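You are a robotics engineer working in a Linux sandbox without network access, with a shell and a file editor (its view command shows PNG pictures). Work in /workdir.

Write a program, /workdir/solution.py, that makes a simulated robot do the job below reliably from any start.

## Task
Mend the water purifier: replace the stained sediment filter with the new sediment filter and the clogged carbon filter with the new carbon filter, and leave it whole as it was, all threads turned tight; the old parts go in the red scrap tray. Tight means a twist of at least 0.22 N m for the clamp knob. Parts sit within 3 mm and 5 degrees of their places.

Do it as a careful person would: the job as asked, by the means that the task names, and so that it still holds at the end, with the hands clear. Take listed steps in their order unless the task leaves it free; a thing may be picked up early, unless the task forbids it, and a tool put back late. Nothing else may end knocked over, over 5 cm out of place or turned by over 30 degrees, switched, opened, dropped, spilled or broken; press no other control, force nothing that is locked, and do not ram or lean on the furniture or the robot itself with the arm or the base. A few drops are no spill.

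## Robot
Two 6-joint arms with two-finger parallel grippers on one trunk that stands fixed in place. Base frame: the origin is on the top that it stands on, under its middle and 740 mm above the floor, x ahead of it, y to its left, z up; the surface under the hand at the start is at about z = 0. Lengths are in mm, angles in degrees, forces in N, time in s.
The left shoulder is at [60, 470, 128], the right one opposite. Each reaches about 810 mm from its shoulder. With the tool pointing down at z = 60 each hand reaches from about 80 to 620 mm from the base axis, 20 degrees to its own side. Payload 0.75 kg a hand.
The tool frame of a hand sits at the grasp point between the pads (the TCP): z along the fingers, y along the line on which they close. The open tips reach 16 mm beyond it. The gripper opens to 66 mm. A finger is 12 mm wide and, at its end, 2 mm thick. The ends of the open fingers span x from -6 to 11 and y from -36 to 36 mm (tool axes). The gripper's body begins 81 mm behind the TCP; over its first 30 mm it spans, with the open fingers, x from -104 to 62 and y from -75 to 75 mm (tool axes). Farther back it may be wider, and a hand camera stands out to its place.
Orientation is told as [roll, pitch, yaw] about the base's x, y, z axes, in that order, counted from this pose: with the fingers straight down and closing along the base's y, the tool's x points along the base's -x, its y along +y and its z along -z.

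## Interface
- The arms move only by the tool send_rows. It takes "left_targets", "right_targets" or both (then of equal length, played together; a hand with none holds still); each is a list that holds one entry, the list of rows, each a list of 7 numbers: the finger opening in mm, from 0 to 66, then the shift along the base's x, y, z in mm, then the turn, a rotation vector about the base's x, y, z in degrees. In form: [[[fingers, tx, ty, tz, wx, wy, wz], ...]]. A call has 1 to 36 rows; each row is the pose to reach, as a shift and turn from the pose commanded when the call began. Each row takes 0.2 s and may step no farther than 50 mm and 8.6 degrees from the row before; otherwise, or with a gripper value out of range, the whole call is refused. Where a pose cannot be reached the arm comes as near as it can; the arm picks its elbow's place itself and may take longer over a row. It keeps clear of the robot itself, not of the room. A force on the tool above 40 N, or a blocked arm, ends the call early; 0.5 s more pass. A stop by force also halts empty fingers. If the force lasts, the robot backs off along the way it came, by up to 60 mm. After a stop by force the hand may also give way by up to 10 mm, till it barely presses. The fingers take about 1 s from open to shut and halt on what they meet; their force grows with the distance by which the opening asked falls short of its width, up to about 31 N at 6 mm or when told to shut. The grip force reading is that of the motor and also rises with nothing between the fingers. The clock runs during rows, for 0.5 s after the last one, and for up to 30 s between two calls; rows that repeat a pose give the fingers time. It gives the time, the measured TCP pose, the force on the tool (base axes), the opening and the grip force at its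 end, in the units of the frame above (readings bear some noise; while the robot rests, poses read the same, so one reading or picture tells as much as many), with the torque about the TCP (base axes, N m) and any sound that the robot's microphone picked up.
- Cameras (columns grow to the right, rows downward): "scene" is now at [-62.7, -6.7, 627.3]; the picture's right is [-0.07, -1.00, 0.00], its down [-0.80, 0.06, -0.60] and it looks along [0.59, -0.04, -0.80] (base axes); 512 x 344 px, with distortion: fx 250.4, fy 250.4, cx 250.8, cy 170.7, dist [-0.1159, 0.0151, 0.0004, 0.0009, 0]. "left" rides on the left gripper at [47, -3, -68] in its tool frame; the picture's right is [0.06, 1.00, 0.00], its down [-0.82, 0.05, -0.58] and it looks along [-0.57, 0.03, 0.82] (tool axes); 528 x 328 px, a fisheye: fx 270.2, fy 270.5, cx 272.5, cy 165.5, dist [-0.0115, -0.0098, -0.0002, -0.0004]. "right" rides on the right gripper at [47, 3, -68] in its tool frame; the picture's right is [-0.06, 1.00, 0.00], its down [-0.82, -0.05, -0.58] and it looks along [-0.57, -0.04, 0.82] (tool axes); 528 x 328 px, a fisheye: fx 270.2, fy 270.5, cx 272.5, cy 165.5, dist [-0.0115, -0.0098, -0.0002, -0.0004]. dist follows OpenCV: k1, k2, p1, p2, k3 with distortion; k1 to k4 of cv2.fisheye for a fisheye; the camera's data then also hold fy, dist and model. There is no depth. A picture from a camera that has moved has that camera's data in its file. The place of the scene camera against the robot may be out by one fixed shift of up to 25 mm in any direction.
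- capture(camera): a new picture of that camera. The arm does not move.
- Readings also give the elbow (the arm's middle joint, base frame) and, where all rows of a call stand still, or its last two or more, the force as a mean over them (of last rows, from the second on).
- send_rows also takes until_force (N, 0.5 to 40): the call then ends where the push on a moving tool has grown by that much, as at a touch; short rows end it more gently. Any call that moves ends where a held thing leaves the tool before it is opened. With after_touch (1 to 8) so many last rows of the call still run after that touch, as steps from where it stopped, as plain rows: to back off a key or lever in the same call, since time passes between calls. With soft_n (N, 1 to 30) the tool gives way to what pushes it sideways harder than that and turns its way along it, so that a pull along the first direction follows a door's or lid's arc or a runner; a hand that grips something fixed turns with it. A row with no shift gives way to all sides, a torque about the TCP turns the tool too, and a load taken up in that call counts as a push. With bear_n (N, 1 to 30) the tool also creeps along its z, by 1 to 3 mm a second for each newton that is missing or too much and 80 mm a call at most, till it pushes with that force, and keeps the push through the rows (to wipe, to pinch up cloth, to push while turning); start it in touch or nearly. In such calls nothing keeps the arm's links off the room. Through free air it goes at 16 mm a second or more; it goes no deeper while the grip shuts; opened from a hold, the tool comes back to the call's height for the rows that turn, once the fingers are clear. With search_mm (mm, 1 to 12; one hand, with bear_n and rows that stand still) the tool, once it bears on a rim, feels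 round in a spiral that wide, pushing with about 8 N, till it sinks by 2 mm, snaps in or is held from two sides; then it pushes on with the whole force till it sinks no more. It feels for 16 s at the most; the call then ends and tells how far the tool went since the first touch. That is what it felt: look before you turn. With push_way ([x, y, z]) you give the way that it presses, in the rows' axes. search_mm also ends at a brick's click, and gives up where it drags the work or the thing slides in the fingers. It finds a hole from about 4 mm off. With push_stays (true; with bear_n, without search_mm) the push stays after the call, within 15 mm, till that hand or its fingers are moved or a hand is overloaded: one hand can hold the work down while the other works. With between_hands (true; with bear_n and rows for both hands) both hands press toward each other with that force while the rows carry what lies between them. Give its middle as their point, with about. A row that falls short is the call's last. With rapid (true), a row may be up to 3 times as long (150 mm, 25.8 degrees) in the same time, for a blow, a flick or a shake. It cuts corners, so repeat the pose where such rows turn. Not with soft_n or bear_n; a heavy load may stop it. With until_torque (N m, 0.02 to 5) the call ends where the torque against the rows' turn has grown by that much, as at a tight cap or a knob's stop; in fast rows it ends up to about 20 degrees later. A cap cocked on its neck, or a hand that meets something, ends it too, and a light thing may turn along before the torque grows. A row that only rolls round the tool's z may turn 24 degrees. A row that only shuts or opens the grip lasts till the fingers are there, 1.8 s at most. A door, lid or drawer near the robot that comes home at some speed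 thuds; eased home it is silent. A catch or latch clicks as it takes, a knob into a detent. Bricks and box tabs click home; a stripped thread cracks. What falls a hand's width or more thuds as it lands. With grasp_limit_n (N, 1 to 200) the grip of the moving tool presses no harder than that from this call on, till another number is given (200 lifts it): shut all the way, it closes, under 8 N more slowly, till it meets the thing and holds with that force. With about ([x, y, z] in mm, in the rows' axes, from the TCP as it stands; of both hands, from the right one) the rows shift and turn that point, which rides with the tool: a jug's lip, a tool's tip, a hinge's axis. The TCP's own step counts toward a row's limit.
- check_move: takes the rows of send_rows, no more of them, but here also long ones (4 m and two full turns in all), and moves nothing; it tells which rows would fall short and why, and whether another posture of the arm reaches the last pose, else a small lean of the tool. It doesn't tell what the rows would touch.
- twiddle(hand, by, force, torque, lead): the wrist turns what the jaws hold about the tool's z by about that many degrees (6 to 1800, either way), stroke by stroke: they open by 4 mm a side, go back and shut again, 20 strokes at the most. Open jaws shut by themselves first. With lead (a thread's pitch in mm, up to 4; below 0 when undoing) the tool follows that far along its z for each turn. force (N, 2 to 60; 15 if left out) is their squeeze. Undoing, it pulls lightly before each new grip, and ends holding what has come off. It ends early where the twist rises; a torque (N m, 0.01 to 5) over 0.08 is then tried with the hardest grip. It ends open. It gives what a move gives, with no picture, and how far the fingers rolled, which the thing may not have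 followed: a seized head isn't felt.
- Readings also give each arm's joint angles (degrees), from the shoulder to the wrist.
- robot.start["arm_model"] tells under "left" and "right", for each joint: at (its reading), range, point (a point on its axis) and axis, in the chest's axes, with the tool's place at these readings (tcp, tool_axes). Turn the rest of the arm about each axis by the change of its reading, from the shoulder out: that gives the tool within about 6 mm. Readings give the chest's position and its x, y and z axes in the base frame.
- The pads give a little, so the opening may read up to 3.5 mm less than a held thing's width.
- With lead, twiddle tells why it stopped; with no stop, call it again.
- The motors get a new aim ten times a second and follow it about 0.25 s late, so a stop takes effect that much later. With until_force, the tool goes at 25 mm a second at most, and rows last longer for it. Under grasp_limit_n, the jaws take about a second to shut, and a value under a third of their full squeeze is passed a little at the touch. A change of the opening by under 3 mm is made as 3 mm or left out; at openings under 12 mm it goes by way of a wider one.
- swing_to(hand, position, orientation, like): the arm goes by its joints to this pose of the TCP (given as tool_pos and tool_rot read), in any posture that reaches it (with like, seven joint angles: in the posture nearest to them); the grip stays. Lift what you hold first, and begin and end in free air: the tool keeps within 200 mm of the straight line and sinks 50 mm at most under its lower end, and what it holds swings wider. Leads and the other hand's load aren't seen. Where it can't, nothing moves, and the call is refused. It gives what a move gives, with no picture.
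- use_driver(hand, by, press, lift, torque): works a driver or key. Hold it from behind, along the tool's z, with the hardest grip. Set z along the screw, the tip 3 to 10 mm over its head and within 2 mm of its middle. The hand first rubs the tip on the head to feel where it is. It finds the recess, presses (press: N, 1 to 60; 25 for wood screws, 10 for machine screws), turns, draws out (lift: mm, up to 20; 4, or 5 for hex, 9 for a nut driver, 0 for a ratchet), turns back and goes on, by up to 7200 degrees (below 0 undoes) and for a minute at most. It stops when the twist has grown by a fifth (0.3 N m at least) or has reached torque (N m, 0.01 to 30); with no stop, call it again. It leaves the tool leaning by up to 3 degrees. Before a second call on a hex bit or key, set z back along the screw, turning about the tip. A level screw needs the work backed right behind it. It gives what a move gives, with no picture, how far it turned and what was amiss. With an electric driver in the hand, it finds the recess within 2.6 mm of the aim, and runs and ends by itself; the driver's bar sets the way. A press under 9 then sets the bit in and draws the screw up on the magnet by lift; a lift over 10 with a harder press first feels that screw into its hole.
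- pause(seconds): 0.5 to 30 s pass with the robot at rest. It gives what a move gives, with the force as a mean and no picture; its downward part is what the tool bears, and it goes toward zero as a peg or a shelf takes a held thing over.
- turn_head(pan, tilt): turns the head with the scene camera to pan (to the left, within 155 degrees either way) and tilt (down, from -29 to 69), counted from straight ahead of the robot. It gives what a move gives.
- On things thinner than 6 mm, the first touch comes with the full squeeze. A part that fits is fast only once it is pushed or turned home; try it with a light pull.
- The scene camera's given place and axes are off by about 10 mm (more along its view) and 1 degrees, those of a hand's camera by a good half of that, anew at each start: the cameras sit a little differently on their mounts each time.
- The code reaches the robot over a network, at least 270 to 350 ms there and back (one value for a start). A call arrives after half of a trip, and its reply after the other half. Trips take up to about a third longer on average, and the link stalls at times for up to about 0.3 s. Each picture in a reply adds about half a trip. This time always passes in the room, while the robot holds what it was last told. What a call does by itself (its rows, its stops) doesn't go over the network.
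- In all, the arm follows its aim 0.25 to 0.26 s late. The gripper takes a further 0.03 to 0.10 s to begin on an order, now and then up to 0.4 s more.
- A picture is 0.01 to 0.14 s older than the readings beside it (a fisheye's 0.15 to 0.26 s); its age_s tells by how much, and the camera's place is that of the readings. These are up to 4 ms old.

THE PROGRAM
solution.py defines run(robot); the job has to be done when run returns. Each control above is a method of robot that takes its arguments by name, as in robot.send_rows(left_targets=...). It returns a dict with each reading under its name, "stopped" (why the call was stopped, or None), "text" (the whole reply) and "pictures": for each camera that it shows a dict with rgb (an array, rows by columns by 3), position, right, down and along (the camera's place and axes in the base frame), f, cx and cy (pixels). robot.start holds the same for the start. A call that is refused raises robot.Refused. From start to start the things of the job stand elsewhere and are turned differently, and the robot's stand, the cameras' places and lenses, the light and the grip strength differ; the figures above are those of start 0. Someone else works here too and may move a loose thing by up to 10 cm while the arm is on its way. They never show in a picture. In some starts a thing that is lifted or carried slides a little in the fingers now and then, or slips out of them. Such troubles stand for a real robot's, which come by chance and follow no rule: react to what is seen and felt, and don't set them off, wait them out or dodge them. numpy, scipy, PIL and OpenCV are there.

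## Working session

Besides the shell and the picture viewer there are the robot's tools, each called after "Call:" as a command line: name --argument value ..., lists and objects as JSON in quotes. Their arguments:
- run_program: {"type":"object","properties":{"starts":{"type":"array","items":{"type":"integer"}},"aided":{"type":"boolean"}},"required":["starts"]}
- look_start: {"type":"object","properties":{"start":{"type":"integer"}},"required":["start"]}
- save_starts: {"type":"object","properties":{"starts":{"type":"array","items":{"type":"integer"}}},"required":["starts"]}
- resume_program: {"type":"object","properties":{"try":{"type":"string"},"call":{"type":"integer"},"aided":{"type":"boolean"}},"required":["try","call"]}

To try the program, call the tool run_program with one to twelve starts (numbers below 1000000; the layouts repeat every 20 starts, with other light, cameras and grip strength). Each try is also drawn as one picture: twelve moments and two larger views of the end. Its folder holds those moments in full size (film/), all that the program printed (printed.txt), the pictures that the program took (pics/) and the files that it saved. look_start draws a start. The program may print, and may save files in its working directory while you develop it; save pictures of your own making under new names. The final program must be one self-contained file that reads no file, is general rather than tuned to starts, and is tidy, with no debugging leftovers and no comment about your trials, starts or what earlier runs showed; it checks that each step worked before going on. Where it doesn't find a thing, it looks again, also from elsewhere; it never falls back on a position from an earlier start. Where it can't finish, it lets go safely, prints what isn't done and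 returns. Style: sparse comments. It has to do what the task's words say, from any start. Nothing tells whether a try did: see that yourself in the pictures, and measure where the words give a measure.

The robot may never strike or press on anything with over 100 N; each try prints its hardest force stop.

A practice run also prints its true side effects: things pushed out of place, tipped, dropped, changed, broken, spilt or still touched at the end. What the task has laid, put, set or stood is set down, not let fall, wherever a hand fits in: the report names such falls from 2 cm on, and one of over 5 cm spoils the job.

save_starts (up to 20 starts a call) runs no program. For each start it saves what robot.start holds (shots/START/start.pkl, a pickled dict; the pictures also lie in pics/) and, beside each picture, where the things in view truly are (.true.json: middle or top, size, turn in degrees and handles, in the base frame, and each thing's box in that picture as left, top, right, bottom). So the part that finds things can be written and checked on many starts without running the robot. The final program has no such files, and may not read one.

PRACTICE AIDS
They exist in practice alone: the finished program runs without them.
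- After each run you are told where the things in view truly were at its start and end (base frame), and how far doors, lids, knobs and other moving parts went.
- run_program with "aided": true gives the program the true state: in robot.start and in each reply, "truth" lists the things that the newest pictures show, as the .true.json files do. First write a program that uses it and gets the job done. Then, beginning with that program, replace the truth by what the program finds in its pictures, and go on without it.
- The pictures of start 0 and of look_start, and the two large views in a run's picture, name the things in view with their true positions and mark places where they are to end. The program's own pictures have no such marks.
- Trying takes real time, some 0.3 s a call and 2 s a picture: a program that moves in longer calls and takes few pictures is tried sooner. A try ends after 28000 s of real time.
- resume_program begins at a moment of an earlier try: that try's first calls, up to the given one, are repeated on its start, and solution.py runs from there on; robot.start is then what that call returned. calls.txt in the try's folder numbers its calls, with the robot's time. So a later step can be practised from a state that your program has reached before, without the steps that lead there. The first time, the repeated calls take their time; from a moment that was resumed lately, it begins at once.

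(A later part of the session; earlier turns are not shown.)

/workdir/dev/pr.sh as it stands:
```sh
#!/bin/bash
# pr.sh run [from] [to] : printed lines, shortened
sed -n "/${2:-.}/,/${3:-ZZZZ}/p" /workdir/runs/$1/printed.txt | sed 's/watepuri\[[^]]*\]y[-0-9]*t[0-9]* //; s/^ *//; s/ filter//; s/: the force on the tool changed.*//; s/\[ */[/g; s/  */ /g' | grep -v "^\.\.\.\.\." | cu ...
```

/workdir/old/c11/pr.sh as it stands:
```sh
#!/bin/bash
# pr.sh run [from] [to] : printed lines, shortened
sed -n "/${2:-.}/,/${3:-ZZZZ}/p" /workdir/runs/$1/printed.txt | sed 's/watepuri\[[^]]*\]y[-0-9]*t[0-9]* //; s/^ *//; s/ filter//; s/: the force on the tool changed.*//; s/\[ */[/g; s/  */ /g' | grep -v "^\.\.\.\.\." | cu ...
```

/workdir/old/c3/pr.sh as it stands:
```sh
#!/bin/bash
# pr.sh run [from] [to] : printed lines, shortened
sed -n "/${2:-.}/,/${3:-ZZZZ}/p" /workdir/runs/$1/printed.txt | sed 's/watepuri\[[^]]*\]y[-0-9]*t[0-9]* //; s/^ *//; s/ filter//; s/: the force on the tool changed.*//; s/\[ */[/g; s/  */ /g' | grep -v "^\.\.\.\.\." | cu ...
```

```bash
cd /workdir && W=190 dev/pr.sh 105_start148 | grep -v '^$' | tail -70
```

```text
hunt #260 14s at [376. 350. 89.] 1.76/0.48/0.0 [334. 321. 53.] l1 | 1.75/0.46/0.0 [334. 321. 53.] l1 | 1.75/0.46/0.0 [334. 321. 53.] l1 newsedi[333, 325, 54]y-73t0
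SEARCH #260 91s new sediment [334. 320.6 50.3] lean 179 newsedi[333, 325, 54]y-73t0
choose left new sediment cost 1155 spin -90 lean 140 1.2s
choose left new sediment cost 311 spin -81 lean 71 0.1s
choose right new sediment cost 1625 spin 25 lean 140 1.2s
choose right new sediment cost 679 spin 129 lean 71 0.1s
look #264 l new sediment ok q0.75 c0.97 1.1s [332.7 319.9 50.2] l179 d [-0.1 1. 0.1 0.2 -1.4 7.6] newsedi[333, 325, 54]y-73t0
choose left new sediment cost 288 spin -89 lean 70 0.1s
Trying to fit the new sediment: the left hand has no way to take the new sediment filter.
== trouble done at call 264, t=856
hunt #267 32s at [333. 320. 100.] 0.64/0.00/0.0 [375. 349. 42.] l45 | 0.63/0.00/0.0 [372. 343. 43.] l38 | 0.57/0.00/0.0 [337. 317. 52.] l1 newsedi[333, 325, 54]y-73t0
hunt #267 37s at [333. 320. 100.] 1.30/0.00/0.0 [372. 342. 43.] l38 | 1.30/0.00/0.0 [374. 349. 43.] l45 | 1.29/0.00/0.0 [375. 345. 39.] l38 newsedi[333, 325, 54]y-73t0
hunt #270 13s at [372. 342. 94.] 1.76/0.48/0.0 [333. 321. 54.] l0 | 1.76/0.48/0.0 [333. 321. 54.] l0 | 1.74/0.46/0.0 [334. 321. 54.] l1 newsedi[333, 325, 54]y-73t0
SEARCH #270 92s new sediment [333.3 321. 50.1] lean 180 newsedi[333, 325, 54]y-73t0
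choose left new sediment cost 1150 spin 86 lean 140 1.0s
choose left new sediment cost 295 spin -82 lean 70 0.1s
choose right new sediment cost 1615 spin 23 lean 140 1.0s
choose right new sediment cost 664 spin 128 lean 70 0.1s
look #274 l new sediment ok q0.76 c0.96 1.2s [333. 320. 50.2] l180 d [0.2 1.6 -0.1 0.6 -0.5 0. ] newsedi[333, 325, 54]y-73t0
choose left new sediment cost 294 spin -82 lean 70 0.1s
Trying to fit the new sediment: the left hand has no way to take the new sediment filter.
== trouble done at call 274, t=916
hunt #277 32s at [333. 320. 100.] 0.65/0.00/0.0 [374. 349. 42.] l45 | 0.65/0.00/0.0 [372. 343. 43.] l38 | 0.58/0.00/0.0 [337. 317. 52.] l1 newsedi[333, 325, 54]y-73t0
hunt #277 33s at [333. 320. 100.] 1.31/0.00/0.0 [375. 345. 38.] l38 | 1.30/0.00/0.0 [376. 350. 40.] l45 | 1.29/0.00/0.0 [336. 316. 52.] l1 newsedi[333, 325, 54]y-73t0
hunt #280 13s at [375. 345. 90.] 1.75/0.47/0.0 [334. 321. 53.] l1 | 1.75/0.46/0.0 [334. 321. 53.] l1 | 1.75/0.45/0.0 [334. 321. 53.] l1 newsedi[333, 325, 54]y-73t0
SEARCH #280 86s new sediment [334. 320.7 50.3] lean 179 newsedi[333, 325, 54]y-73t0
choose left new sediment cost 1156 spin -90 lean 140 1.3s
choose left new sediment cost 309 spin -81 lean 71 0.1s
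choose right new sediment cost 1621 spin 25 lean 140 1.0s
choose right new sediment cost 677 spin 129 lean 71 0.1s
look #284 l new sediment ok q0.74 c0.94 1.0s [332.4 320. 50.3] l179 d [-0.2 0.9 -0. 0.3 -1.7 -0. ] newsedi[333, 325, 54]y-73t0
choose left new sediment cost 281 spin -82 lean 69 0.1s
Trying to fit the new sediment: the left hand has no way to take the new sediment filter.
== trouble done at call 284, t=975
hunt #287 28s at [332. 320. 101.] 0.65/0.00/0.0 [375. 349. 42.] l45 | 0.63/0.00/0.0 [372. 343. 43.] l38 | 0.57/0.00/0.0 [337. 317. 52.] l1 newsedi[333, 325, 54]y-73t0
hunt #287 33s at [332. 320. 101.] 1.30/0.00/0.0 [374. 349. 43.] l45 | 1.30/0.00/0.0 [375. 345. 39.] l38 | 1.29/0.00/0.0 [372. 342. 43.] l38 newsedi[333, 325, 54]y-73t0
hunt #290 13s at [374. 349. 92.] 1.72/0.45/0.0 [334. 321. 53.] l1 | 1.71/0.45/0.0 [334. 321. 53.] l1 | 1.71/0.44/0.0 [334. 321. 53.] l1 newsedi[333, 325, 54]y-73t0
SEARCH #290 83s new sediment [334. 320.8 50.3] lean 179 newsedi[333, 325, 54]y-73t0
choose left new sediment cost 1157 spin -90 lean 140 1.1s
choose left new sediment cost 312 spin -81 lean 71 0.1s
choose right new sediment cost 1621 spin 26 lean 140 1.1s
choose right new sediment cost 681 spin 129 lean 71 0.1s
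look #294 l new sediment ok q0.75 c0.97 1.1s [332.9 320. 50.2] l179 d [0.1 1.1 0.2 0.3 -1.4 -3.8] newsedi[333, 325, 54]y-73t0
choose left new sediment cost 281 spin -79 lean 70 0.1s
Trying to fit the new sediment: the left hand has no way to take the new sediment filter.
== trouble done at call 294, t=1035
hunt #297 26s at [333. 320. 100.] 0.66/0.00/0.0 [375. 349. 42.] l45 | 0.63/0.00/0.0 [372. 343. 43.] l38 | 0.57/0.00/0.0 [337. 317. 52.] l1 newsedi[333, 325, 54]y-73t0
hunt #297 25s at [333. 320. 100.] 1.30/0.00/0.0 [377. 351. 40.] l45 | 1.30/0.00/0.0 [375. 345. 39.] l38 | 1.29/0.00/0.0 [375. 349. 42.] l45 newsedi[333, 325, 54]y-73t0
hunt #300 11s at [377. 351. 89.] 1.77/0.48/0.0 [334. 321. 53.] l1 | 1.75/0.47/0.0 [334. 321. 53.] l1 | 1.74/0.46/0.0 [334. 321. 53.] l1 newsedi[333, 325, 54]y-73t0
SEARCH #300 73s new sediment [333.8 320.9 50.3] lean 179 newsedi[333, 325, 54]y-73t0
choose left new sediment cost 1154 spin -90 lean 140 0.8s
choose left new sediment cost 310 spin -81 lean 71 0.0s
choose right new sediment cost 1626 spin 25 lean 140 0.8s
choose right new sediment cost 679 spin 128 lean 71 0.1s
look #304 l new sediment ok q0.75 c0.87 0.7s [332.7 319.9 50.3] l179 d [0.3 1.3 -0. 0.4 -1.6 -0. ] newsedi[333, 325, 54]y-73t0
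choose left new sediment cost 289 spin -82 lean 70 0.0s
Trying to fit the new sediment: the left hand has no way to take the new sediment filter.
== trouble done at call 304, t=1093
hunt #307 21s at [333. 320. 101.] 0.65/0.00/0.0 [374. 349. 42.] l45 | 0.63/0.00/0.0 [372. 343. 43.] l38 | 0.57/0.00/0.0 [337. 317. 52.] l1 newsedi[333, 325, 54]y-73t0
hunt #307 33s at [333. 320. 101.] 1.31/0.00/0.0 [376. 350. 40.] l45 | 1.30/0.00/0.0 [375. 349. 42.] l45 | 1.30/0.00/0.0 [375. 345. 39.] l38 newsedi[333, 325, 54]y-73t0
hunt #310 13s at [376. 350. 89.] 1.79/0.51/0.0 [334. 321. 55.] l1 | 1.79/0.50/0.0 [334. 321. 55.] l1 | 1.78/0.50/0.0 [334. 321. 55.] l1 newsedi[333, 325, 54]y-73t0
SEARCH #310 76s new sediment [334. 320.9 50.3] lean 179 newsedi[333, 325, 54]y-73t0
choose left new sediment cost 1158 spin -90 lean 140 1.2s
choose left new sediment cost 311 spin -81 lean 71 0.1s
choose right new sediment cost 1619 spin 26 lean 140 1.2s
choose right new sediment cost 681 spin 129 lean 71 0.1s
look #314 l new sediment ok q0.74 c0.86 1.3s [333.1 319.9 50.1] l180 d [-0.2 1.2 0.2 0.2 -0.8 -3.8] newsedi[333, 325, 54]y-73t0
choose left new sediment cost 292 spin -78 lean 70 0.1s
Trying to fit the new sediment: the left hand has no way to take the new sediment filter.
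GAVE UP fit the new sediment
```

```bash
cd /workdir && cat dev/p6_job.py
```

```text
# ---------------------------------------------------------------- the table

class Table:
    """What stands where, and how the hands move things about."""

    def __init__(self, robot):
        self.robot = robot
        readings = dict(robot.start)
        self.hands = {name: Hand(robot, name, readings) for name in SHOULDER}
        self.purifier = Thing('purifier', CLOSED_BODY)
        self.standing, self.reserved, self.seats = [self.purifier], [], {}
        self.scene_shift, self.gaze, self.before = np.zeros(3), (0, 0), None

    # ------------------------------------------------------------ finding things

    def scene(self):
        picture = Picture(self.robot.capture(camera='scene')['pictures']['scene'])
        picture.pose = shifted(picture.pose, self.scene_shift)
        return picture

    def face(self, pan, tilt):
        if norm(np.subtract(self.gaze, (pan, tilt))) > 0.1:
            self.robot.turn_head(pan=float(pan), tilt=float(tilt))
            self.gaze = pan, tilt

    def spot(self, picture, thing, radius, lift=0):
        """Search the scene camera's picture for a thing. Gives its pose, or None."""
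        T, share, tint = locate(picture, thing.model, inv(picture.pose), thing.pose, radius, lift, 180, 1)
        if share < 0.45 or tint < FAINT:
            return None
        T, eye = picture.pose @ T, picture.pose[:3, 3]
        top = apply(T, Z * thing.model.height)
        level = eye + (top - eye) * (thing.pose[2, 3] + thing.model.height - eye[2]) / (top[2] - eye[2])
        turn = wrap(yaw_of(T) - yaw_of(thing.pose), thing.model.period or 1)
        thing.pose = upright(*level[:2], thing.pose[2, 3], yaw_of(thing.pose) + turn)
        thing.views = {}
        return T

    def find(self, thing, radius=130):
        """Look for a thing with the scene camera, from several directions if need be."""
        self.clear()
        pan = np.clip(heading(thing.pose[:2, 3] + [60, 0]), -70, 70)
        for turn, reach in ((None, radius), ((pan, 62), radius), ((pan / 2, 50), 480), ((35, 62), 480), ((-35, 62), 480)):
            if turn:
                self.face(*turn)
            if self.spot(self.scene(), thing, reach) is not None:
                return
        thing.astray = thing in self.seats
        raise Trouble(f'the {thing.name} is not to be seen')

    def view(self, hand, point, distance):
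        """Bring a hand's camera over a point; farther off, if something is in the way."""
        self.clear(hand)
        while self.room(apply(hand.viewpoint(point, distance), hull(66))) < self.leeway:
            distance += 15
        hand.opening = 66
        hand.travel(hand.viewpoint(point, distance), self.headroom(hand))

    def sight(self, hand, thing):
        """Go and look at a thing from some way off; find it anew if it is not there."""
        hand.recall(self.purifier if thing.astray else thing)
        for distance in (190, 230, 160, 190):
            expected = thing.summit
            self.view(hand, expected, distance + 0.8 * thing.own.radius * thing.astray)
            found = hand.look(thing, 55, 15, 8)
            if found and norm(thing.summit - expected) < 45:
                return
            if not found and not thing.astray:
                self.find(thing)
        thing.astray = thing in self.seats
        thing.missed.append(thing.summit)
        raise Trouble(f'the {hand.name} hand cannot make out the {thing.name}')

    def nearest(self, point):
        return min(self.hands.values(), key=lambda hand: norm(point - SHOULDER[hand.name]))

    def overview(self):
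        self.clear()
        self.face(0, 62)
        return self.scene()

    def search(self, thing):
        """Find a stray thing, however it lies. Look where the scene has changed, where it was lost and behind the purifier."""
        self.forget(thing)
        search, lost, purifier = Search(self, thing), thing.summit, self.purifier.pose[:3, 3]
        picture = self.overview()
        changed = picture.changes(self.before or picture)
        for view in (changed, picture):
            search.add(view, inv(picture.pose), lost, 460, 0)
        patches = [place for place in changed.patches() if min(self.room(place[None]), off_robot(place[None])) > 30]
        lost[2] = max(top * (gap < 1) for gap, top in self.gaps(lost)) + 30
        behind = purifier + 125 * unit((purifier - picture.pose[:3, 3]) * [1, 1, 0])
        visited = []
        for _ in range(7):
            first, *others = (thing.own.summit(lead.pose) for lead in search.leads)
            sure = search.leads[0].worth > 1.2 or search.leads[0].support - search.leads[0].doubt > 0.3
            points = [first] if sure else [first, lost, *patches, behind, *others]
            points = [point for point in points if all(norm(point - other) > 55 for other in visited)]
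            if not points:
                break
            visited.append(points[0])
            hand = self.nearest(points[0])
            hand.recall(self.purifier)
            self.view(hand, points[0], 180 + thing.own.radius)
            search.add(hand.picture(), hand.mount @ inv(hand.pose), points[0], 80, 22)
        leads = [lead for lead in search.leads if lead.support > 0 and lead.worth > 0.15]
        if not leads:
            raise Trouble(f'the {thing.name} is not to be found')
        T = search.way_up(leads[0].pose)
        if thing.own.period:
            T = min(T @ TURNS[::6], key=lambda alike: norm(difference(alike, thing.pose)[3:]))
        thing.pose = shifted(T, Z * thing.own.sunk(T))

    # ------------------------------------------------------------ room

    @property
    def leeway(self):
        """How far to keep off the known things; a stray one may lie on them."""
        return 75 if any(thing.astray for thing in self.seats) else 25

    def headroom(self, hand):
        """The TCP's height at which the hand and its load pass over everything."""
        return (hand.grasp[2, 3] if hand.held else 16) + self.purifier.model.height + self.leeway

    def clear(self, but=None):
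        for hand in self.hands.values():
            rest = np.array([250, hand.side * 400, 300])
            if hand is not but and norm(hand.pose[:3, 3] - rest) > 40:
                R = rot(-Z * bearing(hand.name, hand.pose[:3, 3])) @ hand.pose[:3, :3] if hand.held else DOWN
                hand.travel(pose(rest, rot(Z * bearing(hand.name, rest)) @ R), self.headroom(hand))

    def gaps(self, points, but=None, solid=False):
        """For each solid on the table, the points' level distances from it and the height of its top."""
        for thing in self.standing:
            shapes = [(thing.pose, shape) for shape in thing.own.shapes if thing is not but]
            shapes += [(thing.pose @ at, shape) for part, at in thing.parts.items() if part is not but for shape in part.own.shapes]
            for T, shape in shapes:
                if shape.solid or not solid:
                    yield np.maximum(shape.gap(apply(inv(T), points)), 0), T[2, 3] + shape.z1

    def room(self, points, but=None):
        return np.min([np.hypot(gap, np.maximum(points[..., 2] - top, 0)).min(-1) for gap, top in self.gaps(points, but)], 0)

    def costs(self, hand, thing, tools):
        """How awkward it is to hold a thing in each of these tool poses. Over AWKWARD it cannot be done."""
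        outside = np.vstack([hull(thing.top.opening), bite(thing.top)])
        points = outside @ tools[:, :3, :3].transpose(0, 2, 1) + tools[:, None, :3, 3]
        room = np.minimum(self.room(points, thing), off_robot(points))
        angles = np.array([joints(hand.name, T) for T in tools])
        spin = np.abs([spin_of(hand.name, T) for T in tools])
        lean = np.degrees(np.arccos(np.clip(-tools[:, 2, 2], -1, 1)))
        faults = [5 * (3 - room), 3 * (np.minimum(0.15 * norm(outside - PAD, axis=1), 12) - points[..., 2]).max(1),
                  np.maximum(JOINT_RANGE[0] - angles, angles - JOINT_RANGE[1]).max(1), lean - 55, (spin - 75) / 20,
                  [SLACK - slack(hand.name, shifted(T, Z * 30)) for T in tools]]
        return np.maximum(20 - room, 0) + 0.08 * spin + 0.4 * lean + crowding(hand.name, tools) + 3 * np.maximum(faults, 0).sum(0)

    def hold_costs(self, hand, thing, place, grip=None):
        tools = place @ (grip or thing.top).holds
        return self.costs(hand, thing, tools.reshape(-1, 4, 4)).reshape(tools.shape[:2])

    def turn_costs(self, thing, place):
        """A round thing may be set down turned by any of TURNS; a square one by quarters, but on its seat rather not."""
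        return np.where(YAWS % 90, np.inf, (YAWS > 0) * (20 if place[2, 3] else 6)) if thing.own.period else 0 * YAWS

    def choose(self, hand, thing, goal):
        """The best way to take a thing, as (cost, grip, tool pose in its frame): as it has fallen, or so as to suit a goal."""
        grip = thing.fallen if goal is None else thing.top
        costs = self.hold_costs(hand, thing, self.pose_of(thing), grip)
        if goal is not None:
            there = self.hold_costs(hand, thing, goal)
            there = np.min([np.roll(there, -i, 0) + cost for i, cost in enumerate(self.turn_costs(thing, goal))], 0)
            costs = 0.85 * np.maximum(costs, there) + 0.15 * np.minimum(costs, there)
        return costs.min(), grip, grip.holds[np.unravel_index(costs.argmin(), costs.shape)]

    def facing(self, hand, place):
        """The turn with which the held thing is best brought to a place."""
        return TURNS[np.argmin(self.costs(hand, hand.held, place @ TURNS @ inv(hand.grasp)) + self.turn_costs(hand.held, place))]

    def best_hand(self, thing, place):
        return min(self.hands.values(), key=lambda hand: self.hold_costs(hand, thing, place).min())

    def free_places(self, thing, hands):
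        """Places on the table near the robot and in reach of these hands, and their merits; the roomiest first."""
        ways = circle(1, 0, 36)[:, :2]
        outlines = [apply(other.pose, other.own.corners) for other in self.standing + self.reserved if other is not thing]
        outlines += [shape.corners() for shape in ROBOT]
        bounds = [(outline[:, :2] @ ways.T).max(0) for outline in outlines]
        places = np.array([(x, y) for x in range(20, 360, 10) for y in range(-400, 401, 10)], float)
        reach = np.array([norm(places - SHOULDER[hand.name][:2], axis=1) for hand in hands])
        strain = np.interp(reach, [120, 240, 560, 610, 900], [120, 0, 0, 12, 600]).sum(0) + 0.03 * places[:, 0]
        if len(set(hands)) > 1:
            strain += np.maximum(150 - norm(places, axis=1), 0)
        spans = [(apply(turn, thing.own.shapes[0].corners())[:, :2] @ ways.T).min(0) for turn in TURNS]
        room = np.array([np.min([(places @ ways.T + span - bound).max(1) for bound in bounds], 0) for span in spans])
        merits = np.minimum(room, (45 if thing.own.period else 60) + room / 10) - strain - 1000 * (room < 10)
        if room.max() < 10:
            raise Trouble(f'there is no room to put the {thing.name} down')
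        ranks = np.unique(np.geomspace(1, 6000, 900).astype(int))
        turns, spots = np.unravel_index(np.argsort(-merits, None)[ranks], merits.shape)
        return np.array([upright(*places[i], 0, YAWS[k]) for k, i in zip(turns, spots)]), merits[turns, spots]

    def route(self, hand, course):
        """Raise a course so that the load passes over everything, and draw it in where the arm is too short. Gives its cost and poses."""
        way, outside, ends = course.copy(), hand.outside @ course[:, :3, :3].transpose(0, 2, 1), [0, -1]
        for _ in range(5):
            points = outside + way[:, None, :3, 3] * [1, 1, 0]
            ground = np.max([top * (gap < 20) for gap, top in self.gaps(points)], 0)
            floor = (ground + 20 - points[..., 2]).max(1)
            floor[ends] = np.maximum(floor, course[:, 2, 3])[ends]
            run = np.cumsum([0, *norm(np.diff(way[:, :2, 3], axis=0), axis=1)])
            way[:, 2, 3] = (floor - 1.3 * np.abs(run[:, None] - run)).max(1)
            excess = overreach(hand.name, way, SPARE)
            way[:, :2, 3] -= excess
            if np.abs(excess).max() < 3:
                break
        trespass = np.interp(off_robot(points), [-60, 12, 35], [1000, 23, 0]) + crowding(hand.name, way)
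        trespass += np.maximum(way[:, 0, 3] - max(*course[ends, 0, 3], 170) - 15, 0) + np.maximum(-way[:, 0, 3], 0)
        trespass += norm((way - course)[:, :2, 3], axis=1) / 8 + 5 * norm(excess, axis=1)
        rising = outside[ends] + np.linspace(course[ends], way[ends], 6)[..., None, :3, 3]
        trespass[ends] += 50 * np.maximum(14 - self.room(rising).min(0), 0)
        height = (way[:, 2, 3] + points[..., 2].min(1)).mean()
        return run[-1] * (1 + height / 100) + 2 * trespass.sum(), way

    def carry(self, hand, target):
        """Take the load to a tool pose, low over the table but clear of all that stands on it."""
        shares = np.linspace(0, 1, 31)
        straight = np.array([between(hand.name, hand.pose, target, s) for s in shares])
        aside = unit(np.cross(Z, (target - hand.pose)[:3, 3]))
        least, way = self.route(hand, straight)
        for bulge, sharpness in itertools.product(sorted(range(-180, 181, 30), key=abs)[1:], (1, 0.5)):
            course = straight.copy()
            course[:, :3, 3] += np.outer(np.sin(np.pi * shares) ** sharpness, aside * bulge)
            if norm(np.diff(course[:, :2, 3], axis=0), axis=1).sum() < least:
                least, way = min((least, way), self.route(hand, course), key=lambda route: route[0])
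        hand.go(target, 30, via=[hand.reachable(T) for T in way])

    # ------------------------------------------------------------ taking and putting

    def host(self, thing):
        return next((other for other in self.standing if thing in other.parts), thing)

    def pose_of(self, thing):
        host = self.host(thing)
        return host.pose @ host.parts.get(thing, np.eye(4))

    def close_in(self, hand, thing, grip, hold):
        """Bring the open fingers round a thing, measuring on the way."""
        target = lambda: self.pose_of(thing) @ hold
        hand.grip, hand.opening = grip, grip.opening
        first = target() @ pose(-Z * (grip.over + 28))
        hand.go(first, 20, via=[hand.reachable(shifted(first, Z * np.clip(hand.pose[2, 3] - first[2, 3], 0, 60)))])
        for _ in range(4):
            if not hand.look(self.host(thing), 18, 8, 5):
                raise Trouble(f'the {thing.name} is not where it was seen')
            if grip.width < 15:  # a wall leaves the fingers room enough, and cannot be measured from nearer
                return hand.settle(target(), 2, 2, step=10)
            above = target() @ pose(-Z * (grip.over + 15))
            if norm(difference(above, hand.pose)[:2]) < 2.5:
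                break
            hand.settle(above, 1.5, 2)
        for _ in range(4):
            hand.settle(target(), 1.1, 3, step=8)
            if not hand.look(self.host(thing), 6, 4, 2):
                raise Trouble(f'the {thing.name} is not where it was seen')
            if norm((target() - hand.pose)[:2, 3]) < 2.4 and abs((target() - hand.pose)[2, 3]) < 4.4:
                return
        raise Trouble(f'the {hand.name} hand does not get to the {thing.name}')

    def seize(self, hand, thing, hold):
        hand.fingers(0)
        if abs(hand.width - hand.grip.width) > 4.5:
            raise Trouble(f'the fingers did not close on the {thing.name}')
        thing.pose = self.pose_of(thing)
        grasp = inv(hand.pose) @ thing.pose
        hand.held, hand.grasp = thing, shifted(grasp, -Y * apply(grasp @ hold, PAD)[1])
        self.forget(thing)
        thing.missed = []

    def forget(self, thing):
        self.host(thing).parts.pop(thing, None)
        self.standing = [other for other in self.standing if other is not thing]
        thing.views = {}

    def lift(self, hand, by):
        hand.go(shifted(hand.pose, Z * by), 7)

    def set_down(self, hand, place):
        thing = hand.held
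        self.carry(hand, shifted(place, Z * 30) @ inv(hand.grasp))
        hand.inspect()
        hand.go(shifted(place, Z * 16) @ inv(hand.grasp), 8)
        before, left = np.inf, self.bear(hand, place, 11)
        while before - left > 1.5 and left > -15:
            before, left = left, self.bear(hand, place, 6)
        if left > 15:
            raise Trouble(f'the {thing.name} does not come down')
        T = hand.pose @ hand.grasp
        hand.rise += place[2, 3] - T[2, 3]
        thing.pose, thing.astray = upright(*T[:2, 3], place[2, 3], yaw_of(T)), hand.grip is thing.fallen
        self.standing.append(thing)
        hand.release()
        hand.look(thing)

    def park(self, hand, *others):
        """Set the load down on a free place, where the other hands can reach it too."""
        places, merits = self.free_places(hand.held, [hand, *others])
        places = places @ hand.held.own.stance(np.zeros(3), hand.grip.lean)
        self.set_down(hand, places[np.argmax(merits - self.costs(hand, hand.held, places @ inv(hand.grasp)))])

    def pick(self, hand, thing, goal):
        """Take a thing up in a way that suits the place where it is to go."""
        expected = self.pose_of(thing)
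        self.sight(hand, self.host(thing))
        if not thing.astray and norm((self.pose_of(thing) - expected)[:3, 3]) > 45:
            raise Trouble(f'the {thing.name} has been moved')
        cost, grip, hold = self.choose(hand, thing, goal)
        if cost > AWKWARD:
            raise Trouble(f'the {hand.name} hand has no way to take the {thing.name}')
        self.close_in(hand, thing, grip, hold)
        self.seize(hand, thing, hold)
        self.extract(hand)

    def extract(self, hand):
        """Lift the load clear of where it stands; a filter is also drawn out from among the others."""
        foot = (hand.pose @ hand.grasp - self.purifier.pose)[:3, 3]
        inside = norm(foot[:2]) < 70
        self.lift(hand, hand.held.depth if inside else 24)
        if inside and foot[2] < 70:
            hand.go(shifted(hand.pose, foot * [0.8, 0.8, 0]), 15)

    def put_aside(self, hand, thing, *others):
        self.pick(hand, thing, self.free_places(thing, [hand, *others])[0][0])
        self.park(hand, *others)

    def fetch(self, hand, thing, goal):
        """Get a thing into a hand that is to bring it to the goal. If it stands badly for that, it is moved first."""
        other = self.best_hand(thing, self.pose_of(thing))
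        there = self.hold_costs(hand, thing, goal).min()
        apart = np.clip(self.hold_costs(other, thing, self.pose_of(thing)).min(), there, there + 18)
        if self.choose(hand, thing, goal)[0] > min(apart + (RELAY if thing.own.period else 6), AWKWARD):
            self.put_aside(other, thing, hand)
        self.pick(hand, thing, goal)

    def bear(self, hand, seat, rows, force=3, stir=0.0, twist=0.0, **options):
        """Let the load sink onto what is under it, stirring and twisting it if asked. Gives its height over the seat."""
        start = hand.pose
        middle = (start @ hand.grasp)[:3, 3]
        path = []
        for i in range(rows):
            size = np.sin(np.pi * (i + 1) / rows)
            aside = rot(Z * 55 * i) @ X * stir * size
            path.append(shifted(turned(rot(Z * twist * size * np.sin(0.6 * i)), middle) @ start, aside))
        hand.send(path, bear_n=force, push_way=[0, 0, -1], **options)
        return (hand.pose @ hand.grasp)[2, 3] - seat[2, 3]

    def sink(self, hand, seat, rim):
        """Ease the load down into its seat. If it misses the way in, it stops rim above it. Tells whether it went home."""
        left = (hand.pose @ hand.grasp)[2, 3] - seat[2, 3]
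        left, searched = self.bear(hand, seat, min(int(left / 2.2) + 3, 30)), False
        for _ in range(5):
            if left < min(rim / 2, 4):
                return True
            before, left = left, self.bear(hand, seat, 20, 5, 2.5, 4 if left < 12 and hand.held.own.period else 0)
            if before - left < 1.5 and left > min(rim / 2, 4):
                if searched or left < rim - 4:
                    return False
                left, searched = self.bear(hand, seat, 3, 4, search_mm=6), True
                hand.send([hand.pose] * 6, soft_n=2)
        return False

    # ------------------------------------------------------------ mishaps

    def hand_over(self, giver):
        """Pass a thing that is held as it has fallen to the other hand, which takes it by its top. Gives that hand."""
        thing, taker = giver.held, self.hands[OTHER[giver.name]]
        if giver.grip is SIDE_GRIP:
            offer = pose(R=pointing(-90 * giver.side, 40))
        else:
            offer = pose(R=align(-Z, -giver.side * Y) @ DOWN)
            offer = pose(R=align((offer @ giver.grasp)[:3, 2], offer[:3, 2], 0.5)) @ offer
        self.carry(giver, shifted(offer, MEETING - apply(offer @ giver.grasp, thing.own.middle)))
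        thing.pose = giver.pose @ giver.grasp
        target = holding(apply(thing.pose, Z * thing.contact), heading(-thing.pose[:3, 2]), 66)
        hold = inv(thing.pose) @ target
        taker.recall(self.purifier)
        taker.go(target @ pose(-Z * 110))
        if not any(taker.look(thing, radius, 25, 15) for radius in (22, 55)):
            raise Trouble(f'the {taker.name} hand cannot make out the {thing.name}')
        self.close_in(taker, thing, thing.top, hold)
        self.seize(taker, thing, hold)
        giver.release()
        self.clear(taker)
        return taker

    def rescue(self, thing):
        """Stand a stray thing on a free place. A filter may stand on either end."""
        ends = thing.own.ends(thing.pose) if thing.fallen is SIDE_GRIP else [thing.pose]
        options = []
        for hand, thing.pose in itertools.product(self.hands.values(), ends):
            for goal in (self.free_places(thing, [hand])[0][0], None):
                options.append((self.choose(hand, thing, goal)[0], hand, thing.pose, goal))
        _, hand, thing.pose, goal = min(options, key=lambda option: option[0])
        self.pick(hand, thing, goal)
        self.park(self.hand_over(hand) if goal is None else hand)

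    def free_hands(self):
        """Draw the empty hands back, and put down what the others hold."""
        for hand in sorted(self.hands.values(), key=lambda hand: bool(hand.held)):
            if hand.held:
                self.extract(hand)
                self.park(hand)
            elif hand.grip:
                hand.release()
            self.clear(self.hands[OTHER[hand.name]])
```

```bash
cd /workdir && cat dev/p7_steps.py
```

```text
# ---------------------------------------------------------------- the job

class Job(Table):
    def __init__(self, robot):
        super().__init__(robot)
        self.cover = Thing('cover', COVER, 68, 34, 62, (0, 90, 115, 140, 164, 180), under_grip((70.5, 0, 24), 7, 60, 44))
        self.knob = Thing('clamp knob', KNOB, 9, 34, 30, (0, 90, 180), under_grip((0, 0, 13), 34, 13, 40))
        self.head = Thing('filter head', HEAD, 22, 40, 66, (0, 166, 180), under_grip((38, 38, 4), 55, 10, 24))
        filters = lambda **kinds: {kind: Thing(f'{state} {kind} filter', filter_model(tint), 78, 44, 32) for kind, (state, tint) in kinds.items()}
        self.old = filters(sediment=('stained', 'brown'), carbon=('clogged', 'soot'))
        self.new = filters(sediment=('new', 'white'), carbon=('new', 'blue'))
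        self.kept = filters(membrane=('sound', 'green'), mineral=('sound', 'pink'))
        self.scrap = Thing('scrap tray', tray_model('red', 30))
        self.spares = Thing('spares tray', tray_model('purple', 13))
        self.seats = {self.head: pose(HEAD_SEAT), self.knob: pose(KNOB_SEAT), self.cover: pose(COVER_SEAT)}
        self.purifier.parts = dict(self.seats)
        self.seats.update({group[kind]: pose(SOCKETS[kind]) for group in (self.old, self.new, self.kept) for kind in group})
        self.standing += [self.scrap, self.spares, *self.new.values()]
        self.as_found = {}
        self.surveyed = self.oriented = self.tight = False

    def survey(self):
        """Find everything. What a hand's camera shows of the purifier corrects the scene camera's place."""
        purifier = self.purifier
        self.clear()
        for hand in self.hands.values():
            hand.calibrate()
        self.find(purifier, 480)
        self.near, self.far = sorted(self.hands.values(), key=lambda hand: norm(purifier.pose[:3, 3] - SHOULDER[hand.name]))
        self.sight(self.near, purifier)
        self.clear()
        seen = self.spot(self.scene(), copy.copy(purifier), 70, 40)
        if seen is None or norm((purifier.pose - seen)[:3, 3] + self.scene_shift) > 55:
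            raise Trouble('the cameras disagree about the purifier')
        self.scene_shift += (purifier.pose - seen)[:3, 3]
        for thing in (self.scrap, self.spares):
            self.find(thing, 480)
        for thing in self.new.values():
            thing.pose = shifted(self.spares.pose, Z * 4)
            self.find(thing)
        self.head.pose = self.free_places(self.head, [self.near])[0][0]
        self.reserved, self.surveyed = [self.head], True

    def take_off(self, hand, part):
        self.as_found.setdefault(part, self.before)
        self.put_aside(hand, part)

    def remove_cover(self):
        self.take_off(self.far, self.cover)

    def at_knob(self, hand, spin):
        """The tool pose round the knob, finger tips just over the head, with the wrist rolled by spin."""
        point = apply(self.purifier.pose, (KNOB_SEAT + self.purifier.parts[self.knob][:3, 3]) / 2 + Z * self.knob.contact)
        yaw = bearing(hand.name, point)
        return pose(point, pointing(yaw, hand.tilt_for(point + Z * 10, yaw))) @ pose(-Z * PAD[2], rot(Z * spin))

    def knob_height(self, hand):
        """Measure the knob's lift off its seat, against the head."""
        picture, seat = hand.picture(), self.purifier.parts[self.knob]
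        if not any(hand.look(self.purifier, *search, picture) for search in ((6, 4, 2), (18, 8, 12))):
            raise Trouble('the clamp knob cannot be made out')
        camera = hand.mount @ inv(hand.pose)
        guesses = [camera @ self.purifier.pose @ seat @ pose(Z * dz) for dz in (0, -2.5, 2.5)]
        T = max((refine(picture, KNOB.edges, G, G, [1, 1, 5, 0.1, 0.1, 0.01]) for G in guesses), key=lambda fit: fit[1])[0]
        return (inv(camera @ self.purifier.pose) @ T)[2, 3] - KNOB_SEAT[2]

    def take_knob(self, hand, spin):
        """Roll the open hand to spin and shut it on the knob. Gives the knob's lift off its seat."""
        hand.roll(hand.pose, spin - hand.spin)
        for _ in range(6):
            height = self.knob_height(hand)
            if (np.abs(difference(self.at_knob(hand, spin), hand.pose)[:3]) > [1.8, 1.8, 4.8]).any():
                hand.settle(self.at_knob(hand, spin), 1.1, 3, step=6)
                continue
            hand.fingers(0)
            if abs(hand.width - self.knob.top.width) < 3:
                hand.grasp = inv(hand.pose) @ self.pose_of(self.knob)
                return height
            hand.fingers(52)
            hand.go(shifted(hand.pose, Z * 4))
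        raise Trouble('the fingers do not close on the clamp knob')

    def reach_knob(self, hand):
        self.sight(hand, self.purifier)
        point = apply(self.pose_of(self.knob), Z * self.knob.contact)
        yaw = bearing(hand.name, point)
        hold = inv(self.pose_of(self.knob)) @ holding(point, yaw, hand.tilt_for(point + Z * 45, yaw))
        self.close_in(hand, self.knob, self.knob.top, hold)

    def unscrew(self):
        hand, parts = self.near, self.purifier.parts
        self.reach_knob(hand)
        for _ in range(14):
            height = (self.take_knob(hand, SWEEP / 2) + parts[self.knob][2, 3] - KNOB_SEAT[2]) / 2
            off = height > THREAD - 1 and self.comes_off(hand)
            if not off:
                hand.roll(hand.pose, -SWEEP, STROKE)
                parts[self.knob] = pose(KNOB_SEAT + Z * min(height + STROKE, THREAD))
                off = height + STROKE > THREAD - 0.5 and self.comes_off(hand)
            if off:
                hand.roll(hand.pose, -hand.spin)
                return self.park(hand)
            hand.fingers(52)
        raise Trouble('the clamp knob does not come off')

    def comes_off(self, hand):
        """Pull lightly at the knob, and lift it off if it follows."""
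        start, seat, hand.held = hand.pose, self.purifier.parts.pop(self.knob), self.knob
        hand.send([start] * 11, bear_n=2, push_way=[0, 0, 1])
        picture = hand.picture()
        hand.inspect(picture)
        hand.look(self.purifier, 8, 14, 4, picture)
        gap = (hand.pose @ hand.grasp)[2, 3] - KNOB_SEAT[2]
        if gap > THREAD + 4:
            self.lift(hand, max(34 - gap, 1))
            return True
        hand.go(start, 3)
        hand.held, self.purifier.parts[self.knob] = None, seat
        return False

    def remove_head(self):
        self.reserved = []
        self.take_off(self.near, self.head)

    def orient(self):
        """Tell by the filters' colours which way round the open purifier stands."""
        hand, purifier = self.near, self.purifier
        purifier.own, purifier.parts = OPEN_BODY, {part: self.seats[part] for part in (*self.old.values(), *self.kept.values())}
        hand.recall(purifier)
        hand.travel(hand.viewpoint(apply(purifier.pose, Z * 126), 200), self.headroom(hand))
        picture, camera = hand.picture(), hand.mount @ inv(hand.pose)
        turns = [pose(R=rot(Z * yaw)) for yaw in (0, 90, 180, 270)]
        fits = [locate(picture, purifier.model, camera, purifier.pose @ turn, 20, 8, 5, 4) for turn in turns]
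        turn = turns[np.argmax([fit.share + fit.tint for fit in fits])]
        purifier.pose, purifier.views = purifier.pose @ turn, {}
        for part in (self.head, self.cover):
            self.seats[part] = inv(turn) @ self.seats[part]
        if not hand.look(purifier, 20, 8, 5, picture):
            raise Trouble('the open purifier cannot be made out')
        self.oriented = True
        self.audit(hand, picture)

    def audit(self, hand, picture):
        """Check that the filters stand straight in their sockets."""
        def share(part):
            T = hand.mount @ inv(hand.pose) @ self.pose_of(part)
            return refine(picture, FILTER_TOP.edges, T, T, [1.5, 1.5, 1, 0.01, 0.01, 0.01], (3, 2))[1]
        worst = min(self.purifier.parts, key=share)
        if share(worst) < 0.3:
            worst.pose, worst.astray = self.pose_of(worst), True
            raise Trouble(f'the {worst.name} has been knocked aside')

    def scrap_place(self, hand):
        """A corner of the scrap tray: the farthest one, or the one opposite what is already in it."""
        corners = [self.scrap.pose @ pose((x, y, 4)) for x in (-28, 28) for y in (-28, 28)]
        shunned = [self.pose_of(part)[:3, 3] for part in self.scrap.parts] or [SHOULDER[hand.name]]
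        return max(corners, key=lambda corner: min(norm(corner[:3, 3] - at) for at in shunned))

    def discard(self, old):
        hand = self.best_hand(old, self.scrap.pose @ pose(Z * 4))
        self.fetch(hand, old, self.scrap_place(hand))
        hand.recall(self.scrap)
        for _ in range(3):
            place = self.scrap.pose @ pose(Z * 59)
            place = shifted(place, -(rot(Z * bearing(hand.name, place[:3, 3])) @ X) * 65)
            self.carry(hand, place @ self.facing(hand, place) @ inv(hand.grasp))
            if hand.look(self.scrap, 55, 0, 8):
                place = self.scrap_place(hand)
                self.set_down(hand, place @ self.facing(hand, place))
                self.standing.remove(old)
                self.scrap.parts[old] = inv(self.scrap.pose) @ old.pose
                return
            self.find(self.scrap)
        raise Trouble('the scrap tray cannot be made out')

    def toward(self, hand, seat):
        """A function that gives the tool pose which holds the load some way off its seat."""
        hand.recall(self.purifier)
        turn = self.facing(hand, self.purifier.pose @ seat)
        return lambda by: self.purifier.pose @ shifted(seat, by) @ turn @ inv(hand.grasp)

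    def line_up(self, hand, at, height):
        """Hold the load at a height over its seat, measuring both."""
        for _ in range(4):
            hand.settle(at(Z * height), 0.8, 2, step=12)
            picture = hand.picture()
            hand.inspect(picture)
            if not hand.look(self.purifier, 8, 5, 3, picture):
                raise Trouble('the purifier cannot be made out')
            if norm((at(Z * height) - hand.pose)[:2, 3]) < 1.2:
                break

    def insert(self, new):
        purifier, seat = self.purifier, self.seats[new]
        hand = self.best_hand(new, purifier.pose @ seat)
        self.fetch(hand, new, purifier.pose @ seat)
        at = self.toward(hand, seat)
        self.carry(hand, at(seat[:3, 3] * [0.8, 0.8, 0] + Z * 34))
        if not hand.look(purifier, 25, 10, 6):
            raise Trouble('the purifier is not where it was seen')
        for _ in range(3):
            self.line_up(hand, at, 24)
            if self.sink(hand, purifier.pose @ seat, 12):
                purifier.parts[new] = seat
                hand.release()
                hand.look(purifier)
                return
        raise Trouble(f'the {new.name} does not go into its socket')

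    def behold(self):
        """Measure the purifier by the scene camera. Gives the camera's direction and the pose that it shows."""
        self.clear()
        self.face(heading(self.purifier.pose[:2, 3] + [60, 0]), 55)
        seen = self.spot(self.scene(), copy.copy(self.purifier), 40, 15)
        if seen is None:
            raise Trouble('the purifier is not where it was seen')
        return self.gaze, seen

    def guide(self, hand, view, error=12):
        """Place the purifier under the head or the cover, which hides it from the hand's camera."""
        part, (gaze, seen) = hand.held, view
        self.face(*gaze)
        picture = self.scene()
        camera = inv(picture.pose) @ seen
        tool = camera @ inv(self.purifier.pose) @ hand.pose
        hide_hull(picture, apply(tool, jaws(hand.width)))
        edges, rise = (COVER_OUTLINE.edges, 0.8) if part is self.cover else (part.own.edges, 0.1)
        guess, spread = tool @ hand.grasp, [error, error, rise, 0.01, 0.01, 4]
        fits = [refine(picture, edges, T, guess, spread, (4, 3, 2, 2)) for _, T in slide(picture, edges, guess, error + 2, 4)]
        T, share, _ = max(fits, key=lambda fit: fit[1] - norm((fit[0] - guess)[:3, 3]) / 150)
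        if share < 0.45:
            raise Trouble(f'the {part.name} cannot be made out over the purifier')
        hand.adopt(self.purifier, hand.grasp @ inv(T) @ camera)

    def work_in(self, hand, at, rim):
        """Lower the load past the rim of its seat, circling and twisting a little so that it finds the way in."""
        heights = np.interp(range(36), [0, 11], [(hand.pose - at(Z * 0))[2, 3], rim - 10])
        sizes = np.sin(np.interp(range(36), [6, 35], [0, np.pi]))
        path = [at(Z * height + rot(Z * 40 * i) @ X * 4.5 * size) @ hand.grasp @ pose(R=rot(Z * 3 * size * np.sin(1.1 * i))) @ inv(hand.grasp)
                for i, (height, size) in enumerate(zip(heights, sizes))]
        hand.send(hand.shaken(path, np.interp(range(36), [29, 34], [0.7, 0])))

    def fit(self, hand, part, heights, rim):
        """Bring the head or the cover down onto the purifier, guided by the scene camera."""
        purifier, seat = self.purifier, self.seats[part]
        view = self.behold()
        self.fetch(hand, part, shifted(purifier.pose @ seat, Z * 52))
        hand.inspect()
        at = self.toward(hand, seat)
        self.carry(hand, at(Z * 68))
        for _ in range(4):
            hand.inspect()
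            self.guide(hand, view)
            for height in heights:
                for _ in range(3):
                    hand.settle(at(Z * height), 0.8, 2, step=8)
                    self.guide(hand, view, 6)
                    off = difference(at(Z * height) @ hand.grasp, hand.pose @ hand.grasp)
                    if norm(off[:2]) < 1.8 and norm(off[3:]) < 1.5:
                        break
            self.work_in(hand, at, rim)
            if self.sink(hand, purifier.pose @ seat, rim) if part is self.head else self.bear(hand, purifier.pose @ seat, 5) < 2.8:
                part.pose, part.astray = purifier.pose @ seat, True
                hand.release()
                change, likeness = drift(self.as_found[part], self.overview(), part.own, view[1] @ seat)
                if likeness < 0.65 or change[2] > 2.7 or norm(change[3:5]) > 2.2:
                    raise Trouble(f'the {part.name} sits askew')
                purifier.parts[part], part.astray = seat, False
                return
            hand.go(at(Z * 60), 7)
        raise Trouble(f'the {part.name} does not go on')

    def fit_head(self):
        for part in (*self.kept.values(), *self.new.values()):
            if part not in self.purifier.parts:
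                self.insert(part)
        self.fit(self.near, self.head, [52], 40)
        self.purifier.own, self.purifier.parts = CLOSED_BODY, {self.head: self.purifier.parts[self.head]}

    def fit_cover(self):
        goal = shifted(self.purifier.pose @ self.seats[self.cover], Z * 52)
        cost = lambda hand: min(self.choose(hand, self.cover, goal)[0], self.hold_costs(hand, self.cover, goal).min() + RELAY)
        self.fit(min(self.hands.values(), key=cost), self.cover, [52, 20], 7)

    def fit_knob(self):
        hand, purifier, seat = self.near, self.purifier, pose(KNOB_SEAT + Z * THREAD)
        self.fetch(hand, self.knob, purifier.pose @ seat)
        hand.inspect()
        at = self.toward(hand, seat)
        self.carry(hand, at(Z * 30))
        if not hand.look(purifier, 25, 10, 6):
            raise Trouble('the purifier is not where it was seen')
        self.line_up(hand, at, 15)
        if not self.sink(hand, purifier.pose @ seat, 6.5):
            raise Trouble('the clamp knob does not go onto its rod')
        hand.held, purifier.parts[self.knob] = None, seat
        hand.fingers(52)

    def tighten(self):
        """Screw the knob down, then turn it on in small steps until its twist is well past tight."""
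        hand, parts = self.near, self.purifier.parts
        if norm((hand.pose - self.at_knob(hand, 0))[:3, 3]) > 15:
            self.reach_knob(hand)
        twist = lambda: -hand.read('torque') @ hand.pose[:3, 2]
        running = [0.1]
        for _ in range(14):
            height = (self.take_knob(hand, -SWEEP / 2) + parts[self.knob][2, 3] - KNOB_SEAT[2]) / 2
            stopped = hand.roll(hand.pose, SWEEP, rate=20 if height > 2 else 12, bear_n=2, push_way=[0, 0, -1], until_torque=0.15)['stopped']
            height -= PITCH * (SWEEP / 2 + hand.spin) / 360
            parts[self.knob] = pose(KNOB_SEAT + Z * max(height, 0))
            if not stopped:
                running.append(twist())
            while stopped and height < 2 and hand.spin < SWEEP / 2:
                if twist() > np.median(running) + TWIST:
                    self.tight = True
                    break
                hand.roll(hand.pose, 7)
            hand.fingers(52)
            if self.tight:
                self.lift(hand, 40)
                hand.roll(hand.pose, -hand.spin)
                hand.grip = None
                return
        raise Trouble('the clamp knob does not get tight')

    def steps(self):
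        """The steps in their order: what each is to achieve, how it is done, and whether that is so now."""
        fitted = lambda part: part in self.purifier.parts
        aside = lambda part: part in self.standing
        yield 'find the parts', self.survey, lambda: self.surveyed
        yield 'take the cover off', self.remove_cover, lambda: aside(self.cover)
        yield 'unscrew the clamp knob', self.unscrew, lambda: aside(self.knob)
        yield 'take the filter head off', self.remove_head, lambda: aside(self.head)
        yield 'find the old filters', self.orient, lambda: self.oriented
        for old, new in zip(self.old.values(), self.new.values()):
            yield f'scrap the {old.name}', functools.partial(self.discard, old), lambda old=old: old in self.scrap.parts
            yield f'fit the {new.name}', functools.partial(self.insert, new), functools.partial(fitted, new)
        yield 'put the filter head back', self.fit_head, lambda: fitted(self.head)
        yield 'put the clamp knob back', self.fit_knob, lambda: fitted(self.knob)
        yield 'tighten the clamp knob', self.tighten, lambda: self.tight
        yield 'put the cover back', self.fit_cover, lambda: fitted(self.cover)

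    def recover(self):
        """After a mishap: free the hands, stand up what has fallen, and measure the purifier anew."""
        self.free_hands()
        for thing in filter(lambda thing: thing.astray, self.seats):
            self.search(thing)
            if thing is self.knob and lean_of(thing.pose) < 25 and norm((thing.pose - self.purifier.pose)[:3, 3] - KNOB_SEAT) < 22:
                self.purifier.parts[thing], thing.astray = pose(KNOB_SEAT + Z * THREAD), False  # back on its thread
            else:
                self.rescue(thing)
        if self.head in self.standing and not self.oriented:
            self.purifier.own, self.purifier.parts = STRIPPED_BODY, {}
        if self.surveyed:
            self.sight(self.near, self.purifier)
        if self.oriented and self.head not in self.purifier.parts:
            self.audit(self.near, self.near.picture())

    def attempt(self, what, step, done):
        """Try a step a few times, mending what went wrong in between. Tells whether it worked."""
        for number in range(8):
            try:
                if number:
                    self.recover()
                if not done():
                    if self.surveyed and not any(hand.grip for hand in self.hands.values()):
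                        self.before = self.overview()
                    step()
                return True
            except Exception as trouble:
                print(f'Trying to {what}: {trouble}.')
        return False

    def leave(self):
        """Free the hands. A load that cannot be brought to a free place is lowered where it is."""
        for number in range(4):
            try:
                for hand in self.hands.values():
                    if hand.held and number > 1:
                        for _ in range(4):
                            self.bear(hand, np.eye(4), 25)
                        hand.release()
                return self.free_hands()
            except Exception as trouble:
                print(f'Trying to free the hands: {trouble}.')

    def work(self):
        steps = list(self.steps())
        while steps and self.attempt(*steps[0]):
            steps.pop(0)
        self.leave()
        print('Not done: ' + '; '.join(what for what, *_ in steps) + '.' if steps else 'The purifier is mended.')


def run(robot):
    Job(robot).work()
```

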